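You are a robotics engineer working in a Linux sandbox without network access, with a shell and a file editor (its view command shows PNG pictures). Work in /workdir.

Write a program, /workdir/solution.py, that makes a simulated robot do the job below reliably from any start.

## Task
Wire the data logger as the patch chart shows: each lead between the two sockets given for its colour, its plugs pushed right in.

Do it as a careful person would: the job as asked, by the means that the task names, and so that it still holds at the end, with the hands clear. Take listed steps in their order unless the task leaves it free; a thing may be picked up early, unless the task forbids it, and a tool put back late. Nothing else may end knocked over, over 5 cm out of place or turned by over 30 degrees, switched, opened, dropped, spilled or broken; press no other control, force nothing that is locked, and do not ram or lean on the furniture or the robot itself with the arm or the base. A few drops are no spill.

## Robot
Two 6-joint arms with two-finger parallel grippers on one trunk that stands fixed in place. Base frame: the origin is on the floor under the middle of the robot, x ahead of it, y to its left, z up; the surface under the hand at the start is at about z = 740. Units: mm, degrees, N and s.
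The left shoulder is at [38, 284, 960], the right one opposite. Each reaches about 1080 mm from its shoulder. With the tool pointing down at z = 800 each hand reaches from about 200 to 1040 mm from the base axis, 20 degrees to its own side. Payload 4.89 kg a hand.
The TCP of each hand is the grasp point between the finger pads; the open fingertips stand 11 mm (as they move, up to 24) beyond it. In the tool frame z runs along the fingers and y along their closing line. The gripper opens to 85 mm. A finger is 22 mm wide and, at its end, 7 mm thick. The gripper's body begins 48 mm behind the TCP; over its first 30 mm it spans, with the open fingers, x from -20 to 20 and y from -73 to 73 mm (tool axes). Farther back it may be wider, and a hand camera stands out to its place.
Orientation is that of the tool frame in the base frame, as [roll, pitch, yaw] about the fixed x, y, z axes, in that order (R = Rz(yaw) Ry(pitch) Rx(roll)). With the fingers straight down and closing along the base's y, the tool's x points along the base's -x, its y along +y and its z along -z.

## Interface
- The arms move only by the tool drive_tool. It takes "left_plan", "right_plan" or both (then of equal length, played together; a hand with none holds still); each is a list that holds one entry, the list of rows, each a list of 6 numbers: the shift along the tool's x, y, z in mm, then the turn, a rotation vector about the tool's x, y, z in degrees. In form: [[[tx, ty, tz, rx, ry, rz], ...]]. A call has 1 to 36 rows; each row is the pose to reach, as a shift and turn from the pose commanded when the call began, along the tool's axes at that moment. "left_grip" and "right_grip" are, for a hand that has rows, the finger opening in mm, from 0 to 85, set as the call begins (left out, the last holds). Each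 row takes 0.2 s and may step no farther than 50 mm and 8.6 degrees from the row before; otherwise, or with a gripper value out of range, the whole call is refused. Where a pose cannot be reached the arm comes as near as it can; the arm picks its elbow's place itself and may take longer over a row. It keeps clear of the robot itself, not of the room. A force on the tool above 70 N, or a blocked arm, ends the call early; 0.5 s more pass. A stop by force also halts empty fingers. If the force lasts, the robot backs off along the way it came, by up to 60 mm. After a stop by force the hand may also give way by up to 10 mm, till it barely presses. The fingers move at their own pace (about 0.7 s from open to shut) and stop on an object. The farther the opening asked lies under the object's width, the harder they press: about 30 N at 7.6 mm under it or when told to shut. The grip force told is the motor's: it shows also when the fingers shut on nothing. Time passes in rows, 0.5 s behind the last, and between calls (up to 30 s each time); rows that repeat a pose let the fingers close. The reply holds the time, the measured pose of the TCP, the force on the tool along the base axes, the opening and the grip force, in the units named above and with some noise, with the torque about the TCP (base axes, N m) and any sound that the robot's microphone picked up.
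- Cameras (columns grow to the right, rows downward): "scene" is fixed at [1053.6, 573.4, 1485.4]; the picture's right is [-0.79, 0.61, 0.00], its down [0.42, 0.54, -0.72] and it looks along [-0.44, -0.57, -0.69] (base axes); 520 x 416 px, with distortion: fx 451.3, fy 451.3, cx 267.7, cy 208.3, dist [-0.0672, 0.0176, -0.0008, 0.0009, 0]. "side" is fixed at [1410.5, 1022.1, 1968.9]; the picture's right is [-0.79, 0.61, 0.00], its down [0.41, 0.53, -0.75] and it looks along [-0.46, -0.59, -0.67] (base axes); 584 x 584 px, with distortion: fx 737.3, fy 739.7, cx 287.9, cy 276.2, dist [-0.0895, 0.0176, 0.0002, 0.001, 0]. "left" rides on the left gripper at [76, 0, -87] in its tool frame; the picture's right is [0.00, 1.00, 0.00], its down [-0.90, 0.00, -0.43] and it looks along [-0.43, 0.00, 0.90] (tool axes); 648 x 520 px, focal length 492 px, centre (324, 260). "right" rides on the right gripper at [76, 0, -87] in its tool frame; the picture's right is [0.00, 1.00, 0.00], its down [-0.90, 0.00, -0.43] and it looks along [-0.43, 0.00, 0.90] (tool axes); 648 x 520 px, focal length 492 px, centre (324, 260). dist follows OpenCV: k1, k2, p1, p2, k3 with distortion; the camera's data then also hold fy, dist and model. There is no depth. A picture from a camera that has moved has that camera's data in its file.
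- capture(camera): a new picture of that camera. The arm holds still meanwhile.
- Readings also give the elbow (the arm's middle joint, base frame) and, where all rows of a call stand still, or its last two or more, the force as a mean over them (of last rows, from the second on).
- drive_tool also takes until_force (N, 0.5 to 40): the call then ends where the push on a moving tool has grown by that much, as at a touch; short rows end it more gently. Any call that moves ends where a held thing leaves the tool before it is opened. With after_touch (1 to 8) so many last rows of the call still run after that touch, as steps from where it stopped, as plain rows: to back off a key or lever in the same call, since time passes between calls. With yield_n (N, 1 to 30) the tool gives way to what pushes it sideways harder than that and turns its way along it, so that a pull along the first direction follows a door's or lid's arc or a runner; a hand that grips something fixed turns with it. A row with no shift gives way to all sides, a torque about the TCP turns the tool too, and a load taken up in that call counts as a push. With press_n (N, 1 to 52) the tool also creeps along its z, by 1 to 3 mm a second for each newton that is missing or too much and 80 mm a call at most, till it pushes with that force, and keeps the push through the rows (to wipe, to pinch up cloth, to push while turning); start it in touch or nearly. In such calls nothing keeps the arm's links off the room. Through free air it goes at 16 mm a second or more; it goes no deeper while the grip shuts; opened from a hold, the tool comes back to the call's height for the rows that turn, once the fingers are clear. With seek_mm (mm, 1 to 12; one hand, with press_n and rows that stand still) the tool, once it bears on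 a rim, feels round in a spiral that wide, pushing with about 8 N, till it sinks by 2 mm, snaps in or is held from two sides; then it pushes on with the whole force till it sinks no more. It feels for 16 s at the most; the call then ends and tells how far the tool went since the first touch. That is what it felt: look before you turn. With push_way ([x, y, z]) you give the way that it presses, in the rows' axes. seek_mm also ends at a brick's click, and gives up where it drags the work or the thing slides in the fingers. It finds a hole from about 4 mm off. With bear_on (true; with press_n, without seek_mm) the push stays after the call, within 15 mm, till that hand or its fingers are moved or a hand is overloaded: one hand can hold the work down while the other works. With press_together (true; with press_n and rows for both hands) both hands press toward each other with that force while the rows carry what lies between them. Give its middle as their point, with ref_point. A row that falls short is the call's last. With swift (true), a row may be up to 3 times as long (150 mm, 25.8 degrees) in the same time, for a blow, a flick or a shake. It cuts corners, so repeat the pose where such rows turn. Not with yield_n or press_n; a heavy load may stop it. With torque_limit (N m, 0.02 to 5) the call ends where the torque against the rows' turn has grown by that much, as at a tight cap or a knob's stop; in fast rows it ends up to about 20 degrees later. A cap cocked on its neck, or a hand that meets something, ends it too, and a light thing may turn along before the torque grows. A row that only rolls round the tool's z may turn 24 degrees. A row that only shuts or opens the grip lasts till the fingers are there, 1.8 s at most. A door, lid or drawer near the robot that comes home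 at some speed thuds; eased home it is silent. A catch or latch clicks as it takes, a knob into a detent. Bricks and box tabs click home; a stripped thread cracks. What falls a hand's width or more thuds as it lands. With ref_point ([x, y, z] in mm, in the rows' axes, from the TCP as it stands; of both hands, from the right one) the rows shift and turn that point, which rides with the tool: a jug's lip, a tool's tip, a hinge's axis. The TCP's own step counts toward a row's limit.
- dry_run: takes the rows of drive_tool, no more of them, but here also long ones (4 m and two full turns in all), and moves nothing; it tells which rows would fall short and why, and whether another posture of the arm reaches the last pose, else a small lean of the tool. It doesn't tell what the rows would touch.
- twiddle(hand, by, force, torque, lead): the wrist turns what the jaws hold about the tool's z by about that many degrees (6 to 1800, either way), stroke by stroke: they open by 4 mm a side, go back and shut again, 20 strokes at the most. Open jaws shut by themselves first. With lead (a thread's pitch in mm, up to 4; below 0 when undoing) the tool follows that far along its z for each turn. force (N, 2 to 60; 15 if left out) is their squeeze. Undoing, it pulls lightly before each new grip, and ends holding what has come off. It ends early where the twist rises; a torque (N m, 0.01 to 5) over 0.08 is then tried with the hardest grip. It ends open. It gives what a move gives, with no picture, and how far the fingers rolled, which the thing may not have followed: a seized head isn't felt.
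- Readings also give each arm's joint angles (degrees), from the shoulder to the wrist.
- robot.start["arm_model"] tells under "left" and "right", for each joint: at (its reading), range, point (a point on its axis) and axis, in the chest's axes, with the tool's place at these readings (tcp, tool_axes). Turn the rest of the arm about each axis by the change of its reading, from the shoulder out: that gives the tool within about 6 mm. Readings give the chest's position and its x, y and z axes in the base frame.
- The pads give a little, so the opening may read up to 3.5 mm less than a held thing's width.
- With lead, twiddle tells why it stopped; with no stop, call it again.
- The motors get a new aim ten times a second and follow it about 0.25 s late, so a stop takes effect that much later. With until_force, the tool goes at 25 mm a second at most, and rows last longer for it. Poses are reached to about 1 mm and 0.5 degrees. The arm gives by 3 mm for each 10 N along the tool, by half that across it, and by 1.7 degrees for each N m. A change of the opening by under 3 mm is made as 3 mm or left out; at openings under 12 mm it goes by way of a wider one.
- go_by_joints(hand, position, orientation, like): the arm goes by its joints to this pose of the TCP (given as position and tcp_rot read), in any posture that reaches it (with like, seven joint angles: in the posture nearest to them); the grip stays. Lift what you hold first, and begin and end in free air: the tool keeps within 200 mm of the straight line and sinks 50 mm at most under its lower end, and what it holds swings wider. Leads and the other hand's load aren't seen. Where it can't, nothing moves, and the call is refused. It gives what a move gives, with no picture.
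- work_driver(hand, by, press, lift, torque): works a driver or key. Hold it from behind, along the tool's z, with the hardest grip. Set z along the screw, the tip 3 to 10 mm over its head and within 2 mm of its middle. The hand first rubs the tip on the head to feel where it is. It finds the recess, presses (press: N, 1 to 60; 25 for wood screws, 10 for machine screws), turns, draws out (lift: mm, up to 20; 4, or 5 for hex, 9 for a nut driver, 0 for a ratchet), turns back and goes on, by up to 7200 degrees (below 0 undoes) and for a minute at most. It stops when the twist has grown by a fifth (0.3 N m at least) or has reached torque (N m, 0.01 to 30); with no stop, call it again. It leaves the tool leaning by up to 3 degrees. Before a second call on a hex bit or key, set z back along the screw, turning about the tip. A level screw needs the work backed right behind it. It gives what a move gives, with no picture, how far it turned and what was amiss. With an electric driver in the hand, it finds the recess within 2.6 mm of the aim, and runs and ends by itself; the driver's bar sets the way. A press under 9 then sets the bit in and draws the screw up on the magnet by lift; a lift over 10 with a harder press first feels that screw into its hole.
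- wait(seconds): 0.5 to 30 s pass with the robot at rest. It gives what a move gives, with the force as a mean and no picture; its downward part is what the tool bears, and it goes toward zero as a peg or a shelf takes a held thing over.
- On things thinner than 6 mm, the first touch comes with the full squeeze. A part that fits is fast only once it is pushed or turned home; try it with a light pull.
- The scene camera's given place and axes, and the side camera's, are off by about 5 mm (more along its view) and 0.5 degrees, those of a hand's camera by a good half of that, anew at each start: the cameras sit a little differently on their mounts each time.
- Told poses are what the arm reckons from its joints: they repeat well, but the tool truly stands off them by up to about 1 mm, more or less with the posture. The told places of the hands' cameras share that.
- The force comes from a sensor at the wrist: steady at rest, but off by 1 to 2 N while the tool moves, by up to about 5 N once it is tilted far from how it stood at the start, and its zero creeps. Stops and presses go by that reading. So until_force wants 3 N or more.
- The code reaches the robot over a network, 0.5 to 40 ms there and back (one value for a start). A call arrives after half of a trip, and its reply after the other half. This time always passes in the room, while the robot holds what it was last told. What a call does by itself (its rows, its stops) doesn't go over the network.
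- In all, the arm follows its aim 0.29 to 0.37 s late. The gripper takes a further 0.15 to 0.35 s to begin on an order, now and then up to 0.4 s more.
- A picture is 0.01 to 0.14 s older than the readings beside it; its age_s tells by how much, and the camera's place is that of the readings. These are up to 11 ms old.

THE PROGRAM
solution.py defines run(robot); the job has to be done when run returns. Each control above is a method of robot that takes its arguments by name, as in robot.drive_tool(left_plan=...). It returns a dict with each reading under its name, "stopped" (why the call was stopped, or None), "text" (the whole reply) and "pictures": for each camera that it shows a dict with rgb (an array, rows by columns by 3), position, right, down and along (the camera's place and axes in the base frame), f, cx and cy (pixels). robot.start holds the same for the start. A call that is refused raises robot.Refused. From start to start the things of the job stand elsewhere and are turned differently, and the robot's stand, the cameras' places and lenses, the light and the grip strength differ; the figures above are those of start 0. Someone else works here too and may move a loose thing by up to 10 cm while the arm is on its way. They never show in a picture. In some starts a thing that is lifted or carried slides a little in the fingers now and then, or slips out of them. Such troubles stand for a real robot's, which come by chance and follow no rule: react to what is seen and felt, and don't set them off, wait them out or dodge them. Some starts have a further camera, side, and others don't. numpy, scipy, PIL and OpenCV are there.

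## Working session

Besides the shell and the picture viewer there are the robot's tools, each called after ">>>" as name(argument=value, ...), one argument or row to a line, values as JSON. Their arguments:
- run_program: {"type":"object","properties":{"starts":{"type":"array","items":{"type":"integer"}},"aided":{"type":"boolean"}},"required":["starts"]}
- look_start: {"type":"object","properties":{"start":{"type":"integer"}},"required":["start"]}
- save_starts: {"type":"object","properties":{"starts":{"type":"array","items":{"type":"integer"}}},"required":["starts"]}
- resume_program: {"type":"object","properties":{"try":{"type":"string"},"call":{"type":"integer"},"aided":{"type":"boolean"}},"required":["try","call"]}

Start 0 reads:
time: 0.0
left_position: [519.9, 211.1, 1068.1]
left_tcp_rot: [-180.0, 0.0, -180.0]
left_wrist_force: [0.0, 0.0, 0.0]
left_moment: [0.0, 0.0, 0.0]
left_gripper_width: 85.1
left_gripper_force: 0.0
left_joint angles: [9.1, 0.3, 0.0, 100.7, 101.0, 90.0, 9.0]
left_elbow: [61.0, 413.0, 1385.0]
right_position: [514.5, -223.2, 1014.8]
right_tcp_rot: [-180.0, 0.0, -180.0]
right_wrist_force: [0.0, 0.0, 0.0]
right_moment: [0.0, 0.0, 0.0]
right_gripper_width: 85.1
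right_gripper_force: 0.1
right_joint angles: [7.7, 0.8, 0.0, 108.3, 109.1, 90.0, 7.7]
right_elbow: [65.1, -412.0, 1384.8]
chest position: [-0.0, -0.0, 960.0]
chest axes: [[1.0, 0.0, 0.0], [0.0, 1.0, 0.0], [0.0, 0.0, 1.0]]
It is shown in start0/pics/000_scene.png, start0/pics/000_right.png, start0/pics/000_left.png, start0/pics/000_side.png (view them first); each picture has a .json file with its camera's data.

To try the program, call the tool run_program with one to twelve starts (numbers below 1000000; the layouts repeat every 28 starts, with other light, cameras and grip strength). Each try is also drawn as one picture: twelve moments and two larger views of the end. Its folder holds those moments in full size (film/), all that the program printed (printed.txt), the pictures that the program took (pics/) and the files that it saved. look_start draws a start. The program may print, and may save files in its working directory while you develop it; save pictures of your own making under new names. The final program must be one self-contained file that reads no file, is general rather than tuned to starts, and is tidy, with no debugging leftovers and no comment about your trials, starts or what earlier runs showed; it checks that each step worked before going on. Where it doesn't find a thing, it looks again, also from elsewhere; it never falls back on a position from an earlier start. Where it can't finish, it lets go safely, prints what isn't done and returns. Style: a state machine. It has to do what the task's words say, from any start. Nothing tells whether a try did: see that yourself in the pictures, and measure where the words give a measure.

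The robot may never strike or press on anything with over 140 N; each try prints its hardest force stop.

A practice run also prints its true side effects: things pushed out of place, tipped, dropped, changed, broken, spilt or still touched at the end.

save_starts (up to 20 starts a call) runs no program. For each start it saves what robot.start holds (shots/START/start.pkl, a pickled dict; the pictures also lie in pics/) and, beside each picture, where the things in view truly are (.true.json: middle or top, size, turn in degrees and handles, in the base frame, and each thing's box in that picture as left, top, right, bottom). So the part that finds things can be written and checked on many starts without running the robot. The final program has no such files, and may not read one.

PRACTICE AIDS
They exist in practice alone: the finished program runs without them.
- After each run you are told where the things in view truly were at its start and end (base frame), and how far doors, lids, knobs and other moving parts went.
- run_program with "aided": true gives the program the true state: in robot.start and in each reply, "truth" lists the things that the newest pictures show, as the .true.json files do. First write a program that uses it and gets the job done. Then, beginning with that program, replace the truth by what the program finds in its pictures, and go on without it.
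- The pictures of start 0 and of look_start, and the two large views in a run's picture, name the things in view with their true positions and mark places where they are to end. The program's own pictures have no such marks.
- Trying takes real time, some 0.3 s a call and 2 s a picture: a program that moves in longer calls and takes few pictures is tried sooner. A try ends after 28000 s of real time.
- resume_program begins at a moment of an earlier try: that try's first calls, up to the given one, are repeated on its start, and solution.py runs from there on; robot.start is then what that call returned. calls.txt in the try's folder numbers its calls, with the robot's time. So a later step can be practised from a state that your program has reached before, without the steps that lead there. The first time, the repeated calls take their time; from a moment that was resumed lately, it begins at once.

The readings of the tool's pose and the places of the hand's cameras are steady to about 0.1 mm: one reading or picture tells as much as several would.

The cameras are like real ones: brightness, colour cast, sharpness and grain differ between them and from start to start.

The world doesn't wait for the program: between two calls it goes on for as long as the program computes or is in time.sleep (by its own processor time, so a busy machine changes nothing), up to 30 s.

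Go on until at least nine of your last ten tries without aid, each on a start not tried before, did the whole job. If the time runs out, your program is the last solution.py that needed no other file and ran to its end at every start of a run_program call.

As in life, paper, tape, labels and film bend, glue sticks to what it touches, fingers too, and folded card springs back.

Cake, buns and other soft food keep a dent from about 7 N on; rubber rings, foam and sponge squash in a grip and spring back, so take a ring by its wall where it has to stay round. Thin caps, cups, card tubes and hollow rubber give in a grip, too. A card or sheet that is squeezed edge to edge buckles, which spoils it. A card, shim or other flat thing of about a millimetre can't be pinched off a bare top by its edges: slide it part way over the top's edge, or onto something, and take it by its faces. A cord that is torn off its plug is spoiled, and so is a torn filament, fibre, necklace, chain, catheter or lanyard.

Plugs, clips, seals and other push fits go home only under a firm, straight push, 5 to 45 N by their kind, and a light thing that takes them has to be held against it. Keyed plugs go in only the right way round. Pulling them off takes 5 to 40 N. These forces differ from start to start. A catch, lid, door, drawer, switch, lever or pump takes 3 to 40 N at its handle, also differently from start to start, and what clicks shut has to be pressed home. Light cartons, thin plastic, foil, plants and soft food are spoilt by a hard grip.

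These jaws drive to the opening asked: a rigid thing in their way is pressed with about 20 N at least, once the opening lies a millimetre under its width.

```bash
cd /workdir; ls -laR . | head -50; cat start0/pics/*.json; nproc; free -g; python3 -V; pip list 2>/dev/null
```

```text
.:
total 16
drwxr-xr-x  4 agent agent 4096 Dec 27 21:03 .
drwxr-xr-x 22 root  root  4096 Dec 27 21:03 ..
drwxr-xr-x  2 agent agent 4096 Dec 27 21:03 pics
drwxr-xr-x  3 agent agent 4096 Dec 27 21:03 start0

./pics:
total 8
drwxr-xr-x 2 agent agent 4096 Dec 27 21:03 .
drwxr-xr-x 4 agent agent 4096 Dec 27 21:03 ..

./start0:
total 12
drwxr-xr-x 3 agent agent 4096 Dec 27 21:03 .
drwxr-xr-x 4 agent agent 4096 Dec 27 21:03 ..
drwxr-xr-x 2 agent agent 4096 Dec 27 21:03 pics

./start0/pics:
total 1876
drwxr-xr-x 2 agent agent   4096 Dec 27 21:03 .
drwxr-xr-x 3 agent agent   4096 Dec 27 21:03 ..
-rw-r--r-- 1 agent agent    194 Jan  1  1970 000_left.json
-rw-r--r-- 1 agent agent 520962 Jan  1  1970 000_left.png
-rw-r--r-- 1 agent agent    196 Jan  1  1970 000_right.json
-rw-r--r-- 1 agent agent 387869 Jan  1  1970 000_right.png
-rw-r--r-- 1 agent agent    275 Jan  1  1970 000_scene.json
-rw-r--r-- 1 agent agent 360161 Jan  1  1970 000_scene.png
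-rw-r--r-- 1 agent agent    274 Jan  1  1970 000_side.json
-rw-r--r-- 1 agent agent 620241 Jan  1  1970 000_side.png
{"position": [443.4, 211.2, 1154.9], "right": [-0.0003, 1.0, 0.0013], "down": [0.9029, -0.0002, 0.4298], "along": [0.4298, 0.0013, -0.9029], "f": 492.1, "cx": 324.0, "cy": 260.0, "age_s": 0.056}{"position": [437.4, -223.1, 1100.4], "right": [-0.0002, 1.0, -0.0003], "down": [0.9026, 0.0003, 0.4304], "along": [0.4304, -0.0002, -0.9026], "f": 492.1, "cx": 324.0, "cy": 260.0, "age_s": 0.023}{"position": [1053.6, 573.4, 1485.4], "right": [-0.7897, 0.6135, 0.0], "down": [0.4227, 0.5441, -0.7247], "along": [-0.4446, -0.5723, -0.6891], "f": 451.3, "cx": 267.7, "cy": 208.3, "fy": 451.3, "dist": [-0.0672, 0.0176, -0.0008, 0.0009, 0], "model": "radial", "age_s": 0.06}{"position": [1410.5, 1022.1, 1968.9], "right": [-0.7897, 0.6135, 0.0], "down": [0.408, 0.5252, -0.7468], "along": [-0.4581, -0.5897, -0.6651], "f": 737.3, "cx": 287.9, "cy": 276.2, "fy": 739.7, "dist": [-0.0895, 0.0176, 0.0002, 0.001, 0], "model": "radial", "age_s": 0.063}2
               total        used        free      shared  buff/cache   available
Mem:               3           0           3           0           0           3
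Swap:              0           0           0
Python 3.13.15
```

View /workdir/start0/pics/000_scene.png

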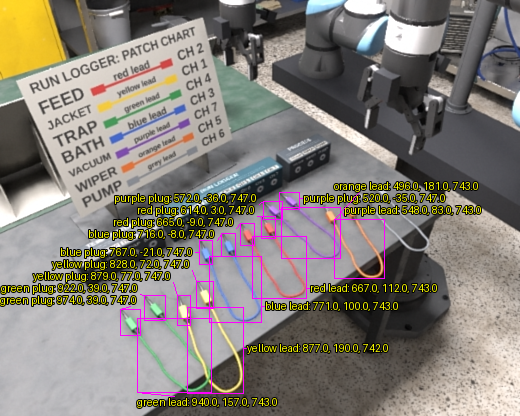

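View /workdir/start0/pics/000_right.png

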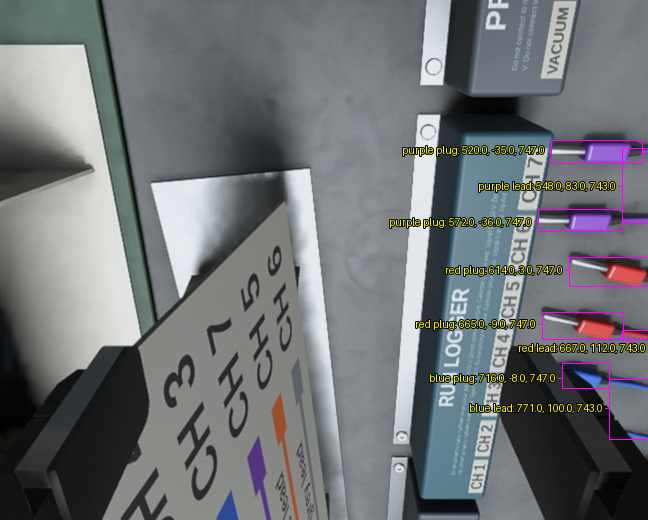

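View /workdir/start0/pics/000_left.png

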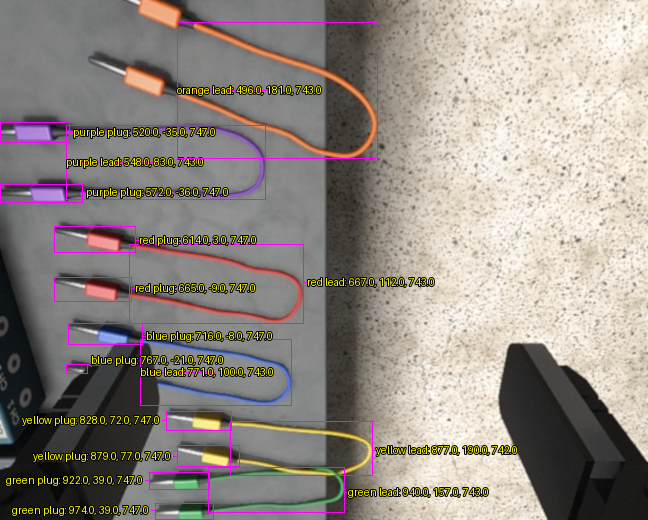

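View /workdir/start0/pics/000_side.png

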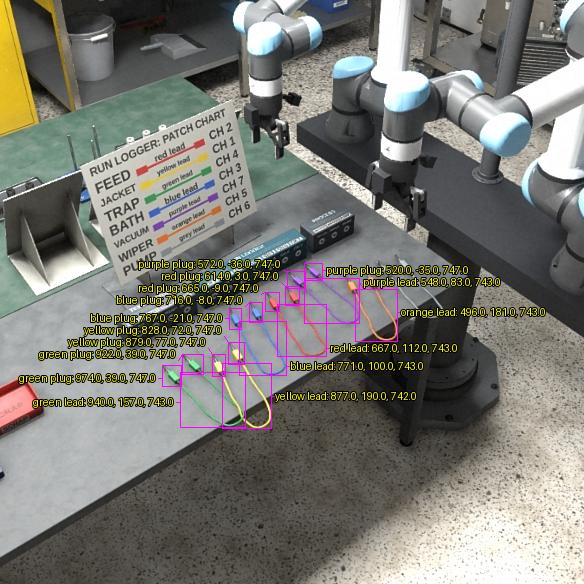

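>>> save_starts(
  starts=[0,1,2,3,4,5,6,7,8,9,10,11,12,13],
)

```text
shots/0: start.pkl, pics/000_scene.true.json, pics/000_right.true.json, pics/000_left.true.json, pics/000_side.true.json
shots/1: start.pkl, pics/000_scene.true.json, pics/000_right.true.json, pics/000_left.true.json, pics/000_side.true.json
shots/2: start.pkl, pics/000_scene.true.json, pics/000_right.true.json, pics/000_left.true.json, pics/000_side.true.json
shots/3: start.pkl, pics/000_scene.true.json, pics/000_right.true.json, pics/000_left.true.json, pics/000_side.true.json
shots/4: start.pkl, pics/000_scene.true.json, pics/000_right.true.json, pics/000_left.true.json, pics/000_side.true.json
shots/5: start.pkl, pics/000_scene.true.json, pics/000_right.true.json, pics/000_left.true.json, pics/000_side.true.json
shots/6: start.pkl, pics/000_scene.true.json, pics/000_right.true.json, pics/000_left.true.json, pics/000_side.true.json
shots/7: start.pkl, pics/000_scene.true.json, pics/000_right.true.json, pics/000_left.true.json, pics/000_side.true.json
shots/8: start.pkl, pics/000_scene.true.json, pics/000_right.true.json, pics/000_left.true.json, pics/000_side.true.json
shots/9: start.pkl, pics/000_scene.true.json, pics/000_right.true.json, pics/000_left.true.json, pics/000_side.true.json
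shots/10: start.pkl, pics/000_scene.true.json, pics/000_right.true.json, pics/000_left.true.json, pics/000_side.true.json
shots/11: start.pkl, pics/000_scene.true.json, pics/000_right.true.json, pics/000_left.true.json, pics/000_side.true.json
shots/12: start.pkl, pics/000_scene.true.json, pics/000_right.true.json, pics/000_left.true.json, pics/000_side.true.json
start 13: the simulator could not run this start; take another
```

>>> save_starts(
  starts=[14,15,16,17,18,19,20,21,22,23,24,25,26,27],
)

```text
shots/14: start.pkl, pics/000_scene.true.json, pics/000_right.true.json, pics/000_left.true.json, pics/000_side.true.json
shots/15: start.pkl, pics/000_scene.true.json, pics/000_right.true.json, pics/000_left.true.json, pics/000_side.true.json
shots/16: start.pkl, pics/000_scene.true.json, pics/000_right.true.json, pics/000_left.true.json, pics/000_side.true.json
shots/17: start.pkl, pics/000_scene.true.json, pics/000_right.true.json, pics/000_left.true.json, pics/000_side.true.json
shots/18: start.pkl, pics/000_scene.true.json, pics/000_right.true.json, pics/000_left.true.json, pics/000_side.true.json
shots/19: start.pkl, pics/000_scene.true.json, pics/000_right.true.json, pics/000_left.true.json, pics/000_side.true.json
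shots/20: start.pkl, pics/000_scene.true.json, pics/000_right.true.json, pics/000_left.true.json, pics/000_side.true.json
shots/21: start.pkl, pics/000_scene.true.json, pics/000_right.true.json, pics/000_left.true.json, pics/000_side.true.json
shots/22: start.pkl, pics/000_scene.true.json, pics/000_right.true.json, pics/000_left.true.json, pics/000_side.true.json
shots/23: start.pkl, pics/000_scene.true.json, pics/000_right.true.json, pics/000_left.true.json, pics/000_side.true.json
shots/24: start.pkl, pics/000_scene.true.json, pics/000_right.true.json, pics/000_left.true.json, pics/000_side.true.json
shots/25: start.pkl, pics/000_scene.true.json, pics/000_right.true.json, pics/000_left.true.json, pics/000_side.true.json
shots/26: start.pkl, pics/000_scene.true.json, pics/000_right.true.json, pics/000_left.true.json, pics/000_side.true.json
shots/27: start.pkl, pics/000_scene.true.json, pics/000_right.true.json, pics/000_left.true.json, pics/000_side.true.json
```

```bash
cd /workdir; ls shots/0 shots/0/pics; cat shots/0/pics/000_scene.true.json; echo; python3 -c "
import pickle
d=pickle.load(open('shots/0/start.pkl','rb'))
for k,v in d.items():
    if k=='pictures':
        for c,p in v.items(): print(c,{a:(b if a!='rgb' else b.shape) for a,b in p.items()})
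    else: print(k,repr(v))
"
```

```text
shots/0:
pics
start.pkl

shots/0/pics:
000_left.json
000_left.png
000_left.true.json
000_right.json
000_right.png
000_right.true.json
000_scene.json
000_scene.png
000_scene.true.json
000_side.json
000_side.png
000_side.true.json
{"time_s": 0.0, "things": [{"name": "green lead", "centre": [940.0, 157.0, 743.0], "corners": [[911.0, 220.0, 744.0], [920.0, 72.0, 747.0], [973.0, 72.0, 747.0], [951.0, 225.0, 745.0]], "top_z": 747.0, "box": [137, 318, 211, 392]}, {"name": "green plug", "centre": [974.0, 39.0, 747.0], "size": [14.0, 14.0, 70.0], "yaw": -178.0, "tilt": 90, "foot_top_z": [740.0, 754.0], "box": [120, 309, 140, 335]}, {"name": "green plug", "centre": [922.0, 39.0, 747.0], "size": [14.0, 14.0, 70.0], "yaw": -176.0, "tilt": 90, "foot_top_z": [740.0, 754.0], "box": [144, 295, 165, 320]}, {"name": "yellow lead", "centre": [877.0, 190.0, 742.0], "corners": [[833.0, 105.0, 747.0], [888.0, 109.0, 747.0], [908.0, 253.0, 735.0], [873.0, 258.0, 736.0]], "top_z": 747.0, "box": [187, 307, 243, 393]}, {"name": "yellow plug", "centre": [879.0, 77.0, 747.0], "size": [14.0, 14.0, 70.0], "yaw": 165.0, "tilt": 89, "foot_top_z": [740.0, 754.0], "box": [177, 295, 190, 325]}, {"name": "yellow plug", "centre": [828.0, 72.0, 747.0], "size": [14.0, 14.0, 70.0], "yaw": 170.0, "tilt": 90, "foot_top_z": [740.0, 754.0], "box": [196, 281, 213, 308]}, {"name": "blue lead", "centre": [771.0, 100.0, 743.0], "corners": [[725.0, 24.0, 747.0], [775.0, 11.0, 747.0], [806.0, 158.0, 742.0], [764.0, 168.0, 742.0]], "top_z": 747.0, "box": [209, 256, 261, 322]}, {"name": "blue plug", "centre": [767.0, -21.0, 747.0], "size": [14.0, 14.0, 70.0], "yaw": 165.0, "tilt": 90, "foot_top_z": [740.0, 754.0], "box": [199, 240, 212, 264]}, {"name": "blue plug", "centre": [716.0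, -8.0, 747.0], "size": [14.0, 14.0, 70.0], "yaw": 165.0, "tilt": 90, "foot_top_z": [740.0, 754.0], "box": [221, 233, 235, 256]}, {"name": "red lead", "centre": [667.0, 112.0, 743.0], "corners": [[622.0, 35.0, 747.0], [672.0, 23.0, 747.0], [702.0, 172.0, 742.0], [662.0, 183.0, 742.0]], "top_z": 747.0, "box": [252, 236, 306, 298]}, {"name": "red plug", "centre": [665.0, -9.0, 747.0], "size": [14.0, 14.0, 70.0], "yaw": 166.0, "tilt": 90, "foot_top_z": [740.0, 754.0], "box": [240, 223, 254, 245]}, {"name": "red plug", "centre": [614.0, 3.0, 747.0], "size": [14.0, 14.0, 70.0], "yaw": 166.0, "tilt": 90, "foot_top_z": [740.0, 754.0], "box": [261, 216, 275, 238]}, {"name": "purple lead", "centre": [548.0, 83.0, 743.0], "corners": [[533.0, 150.0, 742.0], [521.0, -2.0, 747.0], [573.0, -3.0, 747.0], [569.0, 150.0, 742.0]], "top_z": 747.0, "box": [281, 207, 340, 258]}, {"name": "purple plug", "centre": [572.0, -36.0, 747.0], "size": [14.0, 14.0, 70.0], "yaw": 179.0, "tilt": 90, "foot_top_z": [740.0, 754.0], "box": [263, 201, 282, 219]}, {"name": "purple plug", "centre": [520.0, -35.0, 747.0], "size": [14.0, 14.0, 70.0], "yaw": 179.0, "tilt": 90, "foot_top_z": [740.0, 754.0], "box": [279, 192, 299, 209]}, {"name": "orange lead", "centre": [496.0, 181.0, 743.0], "corners": [[441.0, 111.0, 747.0], [490.0, 92.0, 747.0], [540.0, 236.0, 741.0], [507.0, 249.0, 741.0]], "top_z": 747.0, "box": [334, 219, 384, 278]}]}
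stopped None
text 'time: 0.0\nleft_position: [519.9, 211.1, 1068.1]\nleft_tcp_rot: [-180.0, 0.0, -180.0]\nleft_wrist_force: [0.0, 0.0, 0.0]\nleft_moment: [0.0, 0.0, 0.0]\nleft_gripper_width: 85.1\nleft_gripper_force: 0.0\nleft_joint angles: [9.1, 0.3, 0.0, 100.7, 101.0, 90.0, 9.0]\nleft_elbow: [61.0, 413.0, 1385.0]\nright_position: [514.5, -223.2, 1014.8]\nright_tcp_rot: [-180.0, 0.0, -180.0]\nright_wrist_force: [0.0, 0.0, 0.0]\nright_moment: [0.0, 0.0, 0.0]\nright_gripper_width: 85.1\nright_gripper_force: 0.1\nright_joint angles: [7.7, 0.8, 0.0, 108.3, 109.1, 90.0, 7.7]\nright_elbow: [65.1, -412.0, 1384.8]\nchest position: [-0.0, -0.0, 960.0]\nchest axes: [[1.0, 0.0, 0.0], [0.0, 1.0, 0.0], [0.0, 0.0, 1.0]]'
time 0.0
left_position [519.9, 211.1, 1068.1]
left_tcp_rot [-180.0, 0.0, -180.0]
left_wrist_force [0.0, 0.0, 0.0]
left_moment [0.0, 0.0, 0.0]
left_gripper_width 85.1
left_gripper_force 0.0
left_joint angles [9.1, 0.3, 0.0, 100.7, 101.0, 90.0, 9.0]
left_elbow [61.0, 413.0, 1385.0]
right_position [514.5, -223.2, 1014.8]
right_tcp_rot [-180.0, 0.0, -180.0]
right_wrist_force [0.0, 0.0, 0.0]
right_moment [0.0, 0.0, 0.0]
right_gripper_width 85.1
right_gripper_force 0.1
right_joint angles [7.7, 0.8, 0.0, 108.3, 109.1, 90.0, 7.7]
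right_elbow [65.1, -412.0, 1384.8]
chest position [-0.0, -0.0, 960.0]
chest axes [[1.0, 0.0, 0.0], [0.0, 1.0, 0.0], [0.0, 0.0, 1.0]]
scene {'position': array([1053.6,  573.4, 1485.4]), 'right': array([-0.7897,  0.6135,  0.    ]), 'down': array([ 0.4227,  0.5441, -0.7247]), 'along': array([-0.4446, -0.5723, -0.6891]), 'f': 451.3, 'cx': 267.7, 'cy': 208.3, 'fy': 451.3, 'dist': array([-0.0672,  0.0176, -0.0008,  0.0009,  0.    ]), 'model': 'radial', 'age_s': 0.06, 'rgb': (416, 520, 3)}
right {'position': array([ 437.4, -223.1, 1100.4]), 'right': array([-2.e-04,  1.e+00, -3.e-04]), 'down': array([9.026e-01, 3.000e-04, 4.304e-01]), 'along': array([ 4.304e-01, -2.000e-04, -9.026e-01]), 'f': 492.1, 'cx': 324.0, 'cy': 260.0, 'age_s': 0.023, 'rgb': (520, 648, 3)}
left {'position': array([ 443.4,  211.2, 1154.9]), 'right': array([-3.0e-04,  1.0e+00,  1.3e-03]), 'down': array([ 9.029e-01, -2.000e-04,  4.298e-01]), 'along': array([ 0.4298,  0.0013, -0.9029]), 'f': 492.1, 'cx': 324.0, 'cy': 260.0, 'age_s': 0.056, 'rgb': (520, 648, 3)}
side {'position': array([1410.5, 1022.1, 1968.9]), 'right': array([-0.7897,  0.6135,  0.    ]), 'down': array([ 0.408 ,  0.5252, -0.7468]), 'along': array([-0.4581, -0.5897, -0.6651]), 'f': 737.3, 'cx': 287.9, 'cy': 276.2, 'fy': 739.7, 'dist': array([-0.0895,  0.0176,  0.0002,  0.001 ,  0.    ]), 'model': 'radial', 'age_s': 0.063, 'rgb': (584, 584, 3)}
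arm_model {'left': {'at': [9.06, 0.29, 0.0, 100.7, 100.97, 90.05, 9.03], 'range': [[-170.0, 170.0], [-95.0, 112.0], [0.0, 0.0], [2.0, 164.0], [-66.0, 273.0], [-170.0, 170.0], [-175.0, 175.0]], 'point': [[60.0, 420.0, 0.0], [38.3, 283.7, 0.0], [38.3, 283.7, 0.0], [61.0, 412.7, 425.0], [441.1, 352.2, 350.3], [421.1, 226.8, 350.3], [519.8, 211.1, 250.3]], 'axis': [[0.0, 0.0, -1.0], [0.1574, 0.9875, 0.0], [0.0, 0.0, 0.0], [0.1574, 0.9875, 0.0], [-0.1574, -0.9875, 0.0], [0.9875, -0.1574, -0.0003], [0.0001, -0.0009, 1.0]], 'slides': [False, False, False, False, False, False, False], 'tcp': [519.8, 211.2, 108.2], 'tool_axes': [[-1.0, 0.0004, 0.0001], [0.0004, 1.0, 0.0009], [-0.0001, 0.0009, -1.0]]}, 'right': {'at': [7.72, 0.83, 0.0, 108.28, 109.15, 90.05, 7.74], 'range': [[-170.0, 170.0], [-95.0, 112.0], [0.0, 0.0], [2.0, 164.0], [-66.0, 273.0], [-170.0, 170.0], [-175.0, 175.0]], 'point': [[60.0, -420.0, 0.0], [41.5, -283.3, 0.0], [41.5, -283.3, 0.0], [65.1, -412.2, 425.0], [432.2, -362.5, 296.6], [415.1, -236.6, 296.6], [514.3, -223.2, 196.7]], 'axis': [[0.0, 0.0, 1.0], [-0.1344, 0.9909, 0.0], [0.0, 0.0, 0.0], [-0.1344, 0.9909, 0.0], [0.1344, -0.9909, 0.0], [-0.9909, -0.1344, -0.0007], [0.0008, -0.0007, -1.0]], 'slides': [False, False, False, False, False, False, False], 'tcp': [514.4, -223.3, 54.6], 'tool_axes': [[-1.0, 0.0002, -0.0008], [0.0002, 1.0, -0.0007], [0.0008, -0.0007, -1.0]]}}
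```

```bash
cd /workdir; mkdir -p dev view; cat > dev/mont.py <<'E'
import pickle,cv2,numpy as np,sys,os
def load(s): return pickle.load(open(f'/workdir/shots/{s}/start.pkl','rb'))
def mont(ims,cols):
    h=max(i.shape[0] for i in ims);w=max(i.shape[1] for i in ims)
    rows=(len(ims)+cols-1)//cols
    out=np.zeros((rows*h,cols*w,3),np.uint8)
    for k,i in enumerate(ims):
        if i.ndim==2: i=np.dstack([i]*3)
        out[k//cols*h:k//cols*h+i.shape[0],k%cols*w:k%cols*w+i.shape[1]]=i
    return out
if __name__=='__main__':
    S=[s for s in range(28) if s!=13]
    for g in range(0,27,9):
        ims=[]
        for s in S[g:g+9]:
            d=load(s); im=d['pictures']['scene']['rgb'][:,:,::-1].copy()
            cv2.putText(im,str(s),(5,400),0,1,(0,0,255),2); ims.append(im)
            print(s,list(d['pictures']),d['left_position'],d['right_position'],d['pictures']['scene']['position'],d['pictures']['scene']['rgb'].shape,d['pictures']['left']['rgb'].shape,d['pictures']['left']['f'], d['chest position'])
        cv2.imwrite(f'/workdir/view/m{g//9}.png',mont(ims,3))
E
python3 dev/mont.py
```

```text
0 ['scene', 'right', 'left', 'side'] [519.9, 211.1, 1068.1] [514.5, -223.2, 1014.8] [1053.6  573.4 1485.4] (416, 520, 3) (520, 648, 3) 492.1 [-0.0, -0.0, 960.0]
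1 ['scene', 'right', 'left', 'side'] [622.0, 294.1, 1097.4] [524.9, -196.3, 1051.0] [1522.6  880.6 1142.4] (416, 520, 3) (520, 648, 3) 492.1 [-0.1, -0.1, 960.1]
2 ['scene', 'right', 'left', 'side'] [516.5, 218.3, 1097.0] [535.8, -163.7, 1057.6] [1157.3  574.  1441.1] (416, 520, 3) (520, 648, 3) 492.1 [-0.2, -0.1, 959.9]
3 ['scene', 'right', 'left', 'side'] [619.2, 290.4, 1111.8] [534.5, -169.6, 1013.2] [1112.8  504.2 1527.6] (416, 520, 3) (520, 648, 3) 492.1 [-0.1, -0.1, 960.1]
4 ['scene', 'right', 'left', 'side'] [540.8, 147.6, 1053.6] [491.6, -269.5, 1024.9] [1519.4  818.5 1192.3] (416, 520, 3) (520, 648, 3) 492.1 [0.1, -0.1, 960.0]
5 ['scene', 'right', 'left', 'side'] [557.7, 224.1, 1024.2] [530.3, -182.6, 1076.8] [  78.9  612.9 1245.7] (416, 520, 3) (520, 648, 3) 492.1 [0.1, -0.1, 960.2]
6 ['scene', 'right', 'left', 'side'] [588.8, 331.4, 1076.5] [518.9, -212.7, 1074.8] [1386.1  570.2 1114.8] (416, 520, 3) (520, 648, 3) 492.1 [0.1, 0.1, 960.1]
7 ['scene', 'right', 'left', 'side'] [651.9, 215.9, 1077.2] [672.4, -332.6, 1093.8] [1556.2  881.1 1924.8] (416, 520, 3) (520, 648, 3) 492.1 [0.0, 0.1, 960.0]
8 ['scene', 'right', 'left', 'side'] [687.2, 391.4, 1019.4] [547.5, -115.8, 1009.1] [1217.   772.2 1196.3] (416, 520, 3) (520, 648, 3) 492.1 [-0.2, -0.0, 960.0]
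9 ['scene', 'right', 'left', 'side'] [633.5, 324.5, 1098.1] [429.2, -201.5, 1009.9] [1440.1  738.9 1534.1] (416, 520, 3) (520, 648, 3) 492.1 [0.1, 0.2, 960.0]
10 ['scene', 'right', 'left', 'side'] [507.9, 235.2, 1093.0] [538.7, -156.5, 1021.3] [1291.9  567.7 1281.1] (416, 520, 3) (520, 648, 3) 492.1 [-0.2, 0.1, 960.1]
11 ['scene', 'right', 'left', 'side'] [615.2, 297.3, 1105.7] [601.7, -291.9, 1112.6] [1359.4  579.3 1069.3] (416, 520, 3) (520, 648, 3) 492.1 [-0.0, -0.0, 959.9]
12 ['scene', 'right', 'left', 'side'] [603.3, 402.1, 1017.5] [532.4, -176.3, 1098.0] [1356.7  588.6 1119.8] (416, 520, 3) (520, 648, 3) 492.1 [-0.0, 0.0, 960.0]
14 ['scene', 'right', 'left', 'side'] [651.4, 411.1, 1032.6] [524.3, -198.9, 1065.9] [1173.3  571.3 1463.7] (416, 520, 3) (520, 648, 3) 492.1 [-0.0, -0.1, 959.9]
15 ['scene', 'right', 'left', 'side'] [698.0, 377.5, 1048.1] [514.9, -221.8, 1074.6] [1346.2  536.8 1234.2] (416, 520, 3) (520, 648, 3) 492.1 [0.1, 0.2, 960.0]
16 ['scene', 'right', 'left', 'side'] [594.2, 322.9, 1054.7] [363.3, -136.8, 1045.6] [  19.7  650.3 1290.1] (416, 520, 3) (520, 648, 3) 492.1 [-0.0, 0.0, 960.0]
17 ['scene', 'right', 'left', 'side'] [588.7, 306.6, 1011.1] [537.0, -162.6, 1024.9] [1068.7  524.7 1521. ] (416, 520, 3) (520, 648, 3) 492.1 [-0.1, 0.1, 960.1]
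18 ['scene', 'right', 'left', 'side'] [512.8, 225.5, 1088.4] [427.5, -205.4, 1037.3] [1604.7  771.4 1240.6] (416, 520, 3) (520, 648, 3) 492.1 [-0.1, 0.0, 959.8]
19 ['scene', 'right', 'left', 'side'] [584.1, 307.4, 1070.8] [369.7, -116.9, 1044.3] [1216.2  627.3 1418.4] (416, 520, 3) (520, 648, 3) 492.1 [0.1, 0.1, 959.9]
20 ['scene', 'right', 'left', 'side'] [537.5, 159.3, 1103.9] [482.7, -284.9, 1029.3] [1373.8  763.2 1547.7] (416, 520, 3) (520, 648, 3) 492.1 [0.0, -0.0, 960.0]
21 ['scene', 'right', 'left', 'side'] [582.9, 292.3, 1070.0] [441.1, -175.3, 1055.8] [  60.9  704.9 1114.2] (416, 520, 3) (520, 648, 3) 492.1 [-0.0, -0.1, 959.9]
22 ['scene', 'right', 'left', 'side'] [550.1, 326.6, 1084.8] [521.2, -206.6, 1047.6] [1262.5  509.3 1357.4] (416, 520, 3) (520, 648, 3) 492.1 [0.1, -0.0, 959.9]
23 ['scene', 'right', 'left', 'side'] [628.7, 298.3, 1050.8] [620.3, -252.9, 1095.4] [ 114.3  667.7 1362.3] (416, 520, 3) (520, 648, 3) 492.1 [0.1, 0.0, 960.2]
24 ['scene', 'right', 'left', 'side'] [601.7, 381.4, 1021.7] [541.1, -146.3, 1010.6] [1258.1  685.5 1157. ] (416, 520, 3) (520, 648, 3) 492.1 [-0.1, -0.2, 960.1]
25 ['scene', 'right', 'left', 'side'] [575.9, 278.7, 1052.1] [551.0, -221.0, 1077.0] [1315.2  654.1 1073.5] (416, 520, 3) (520, 648, 3) 492.1 [0.2, -0.0, 960.0]
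26 ['scene', 'right', 'left', 'side'] [640.8, 362.7, 1094.3] [534.5, -170.5, 1066.0] [1274.5  549.6 1406.3] (416, 520, 3) (520, 648, 3) 492.1 [-0.2, 0.1, 960.0]
27 ['scene', 'right', 'left', 'side'] [535.6, 298.9, 1042.2] [518.4, -214.1, 1014.6] [1392.3  761.1 1585.9] (416, 520, 3) (520, 648, 3) 492.1 [-0.0, -0.2, 959.9]
```

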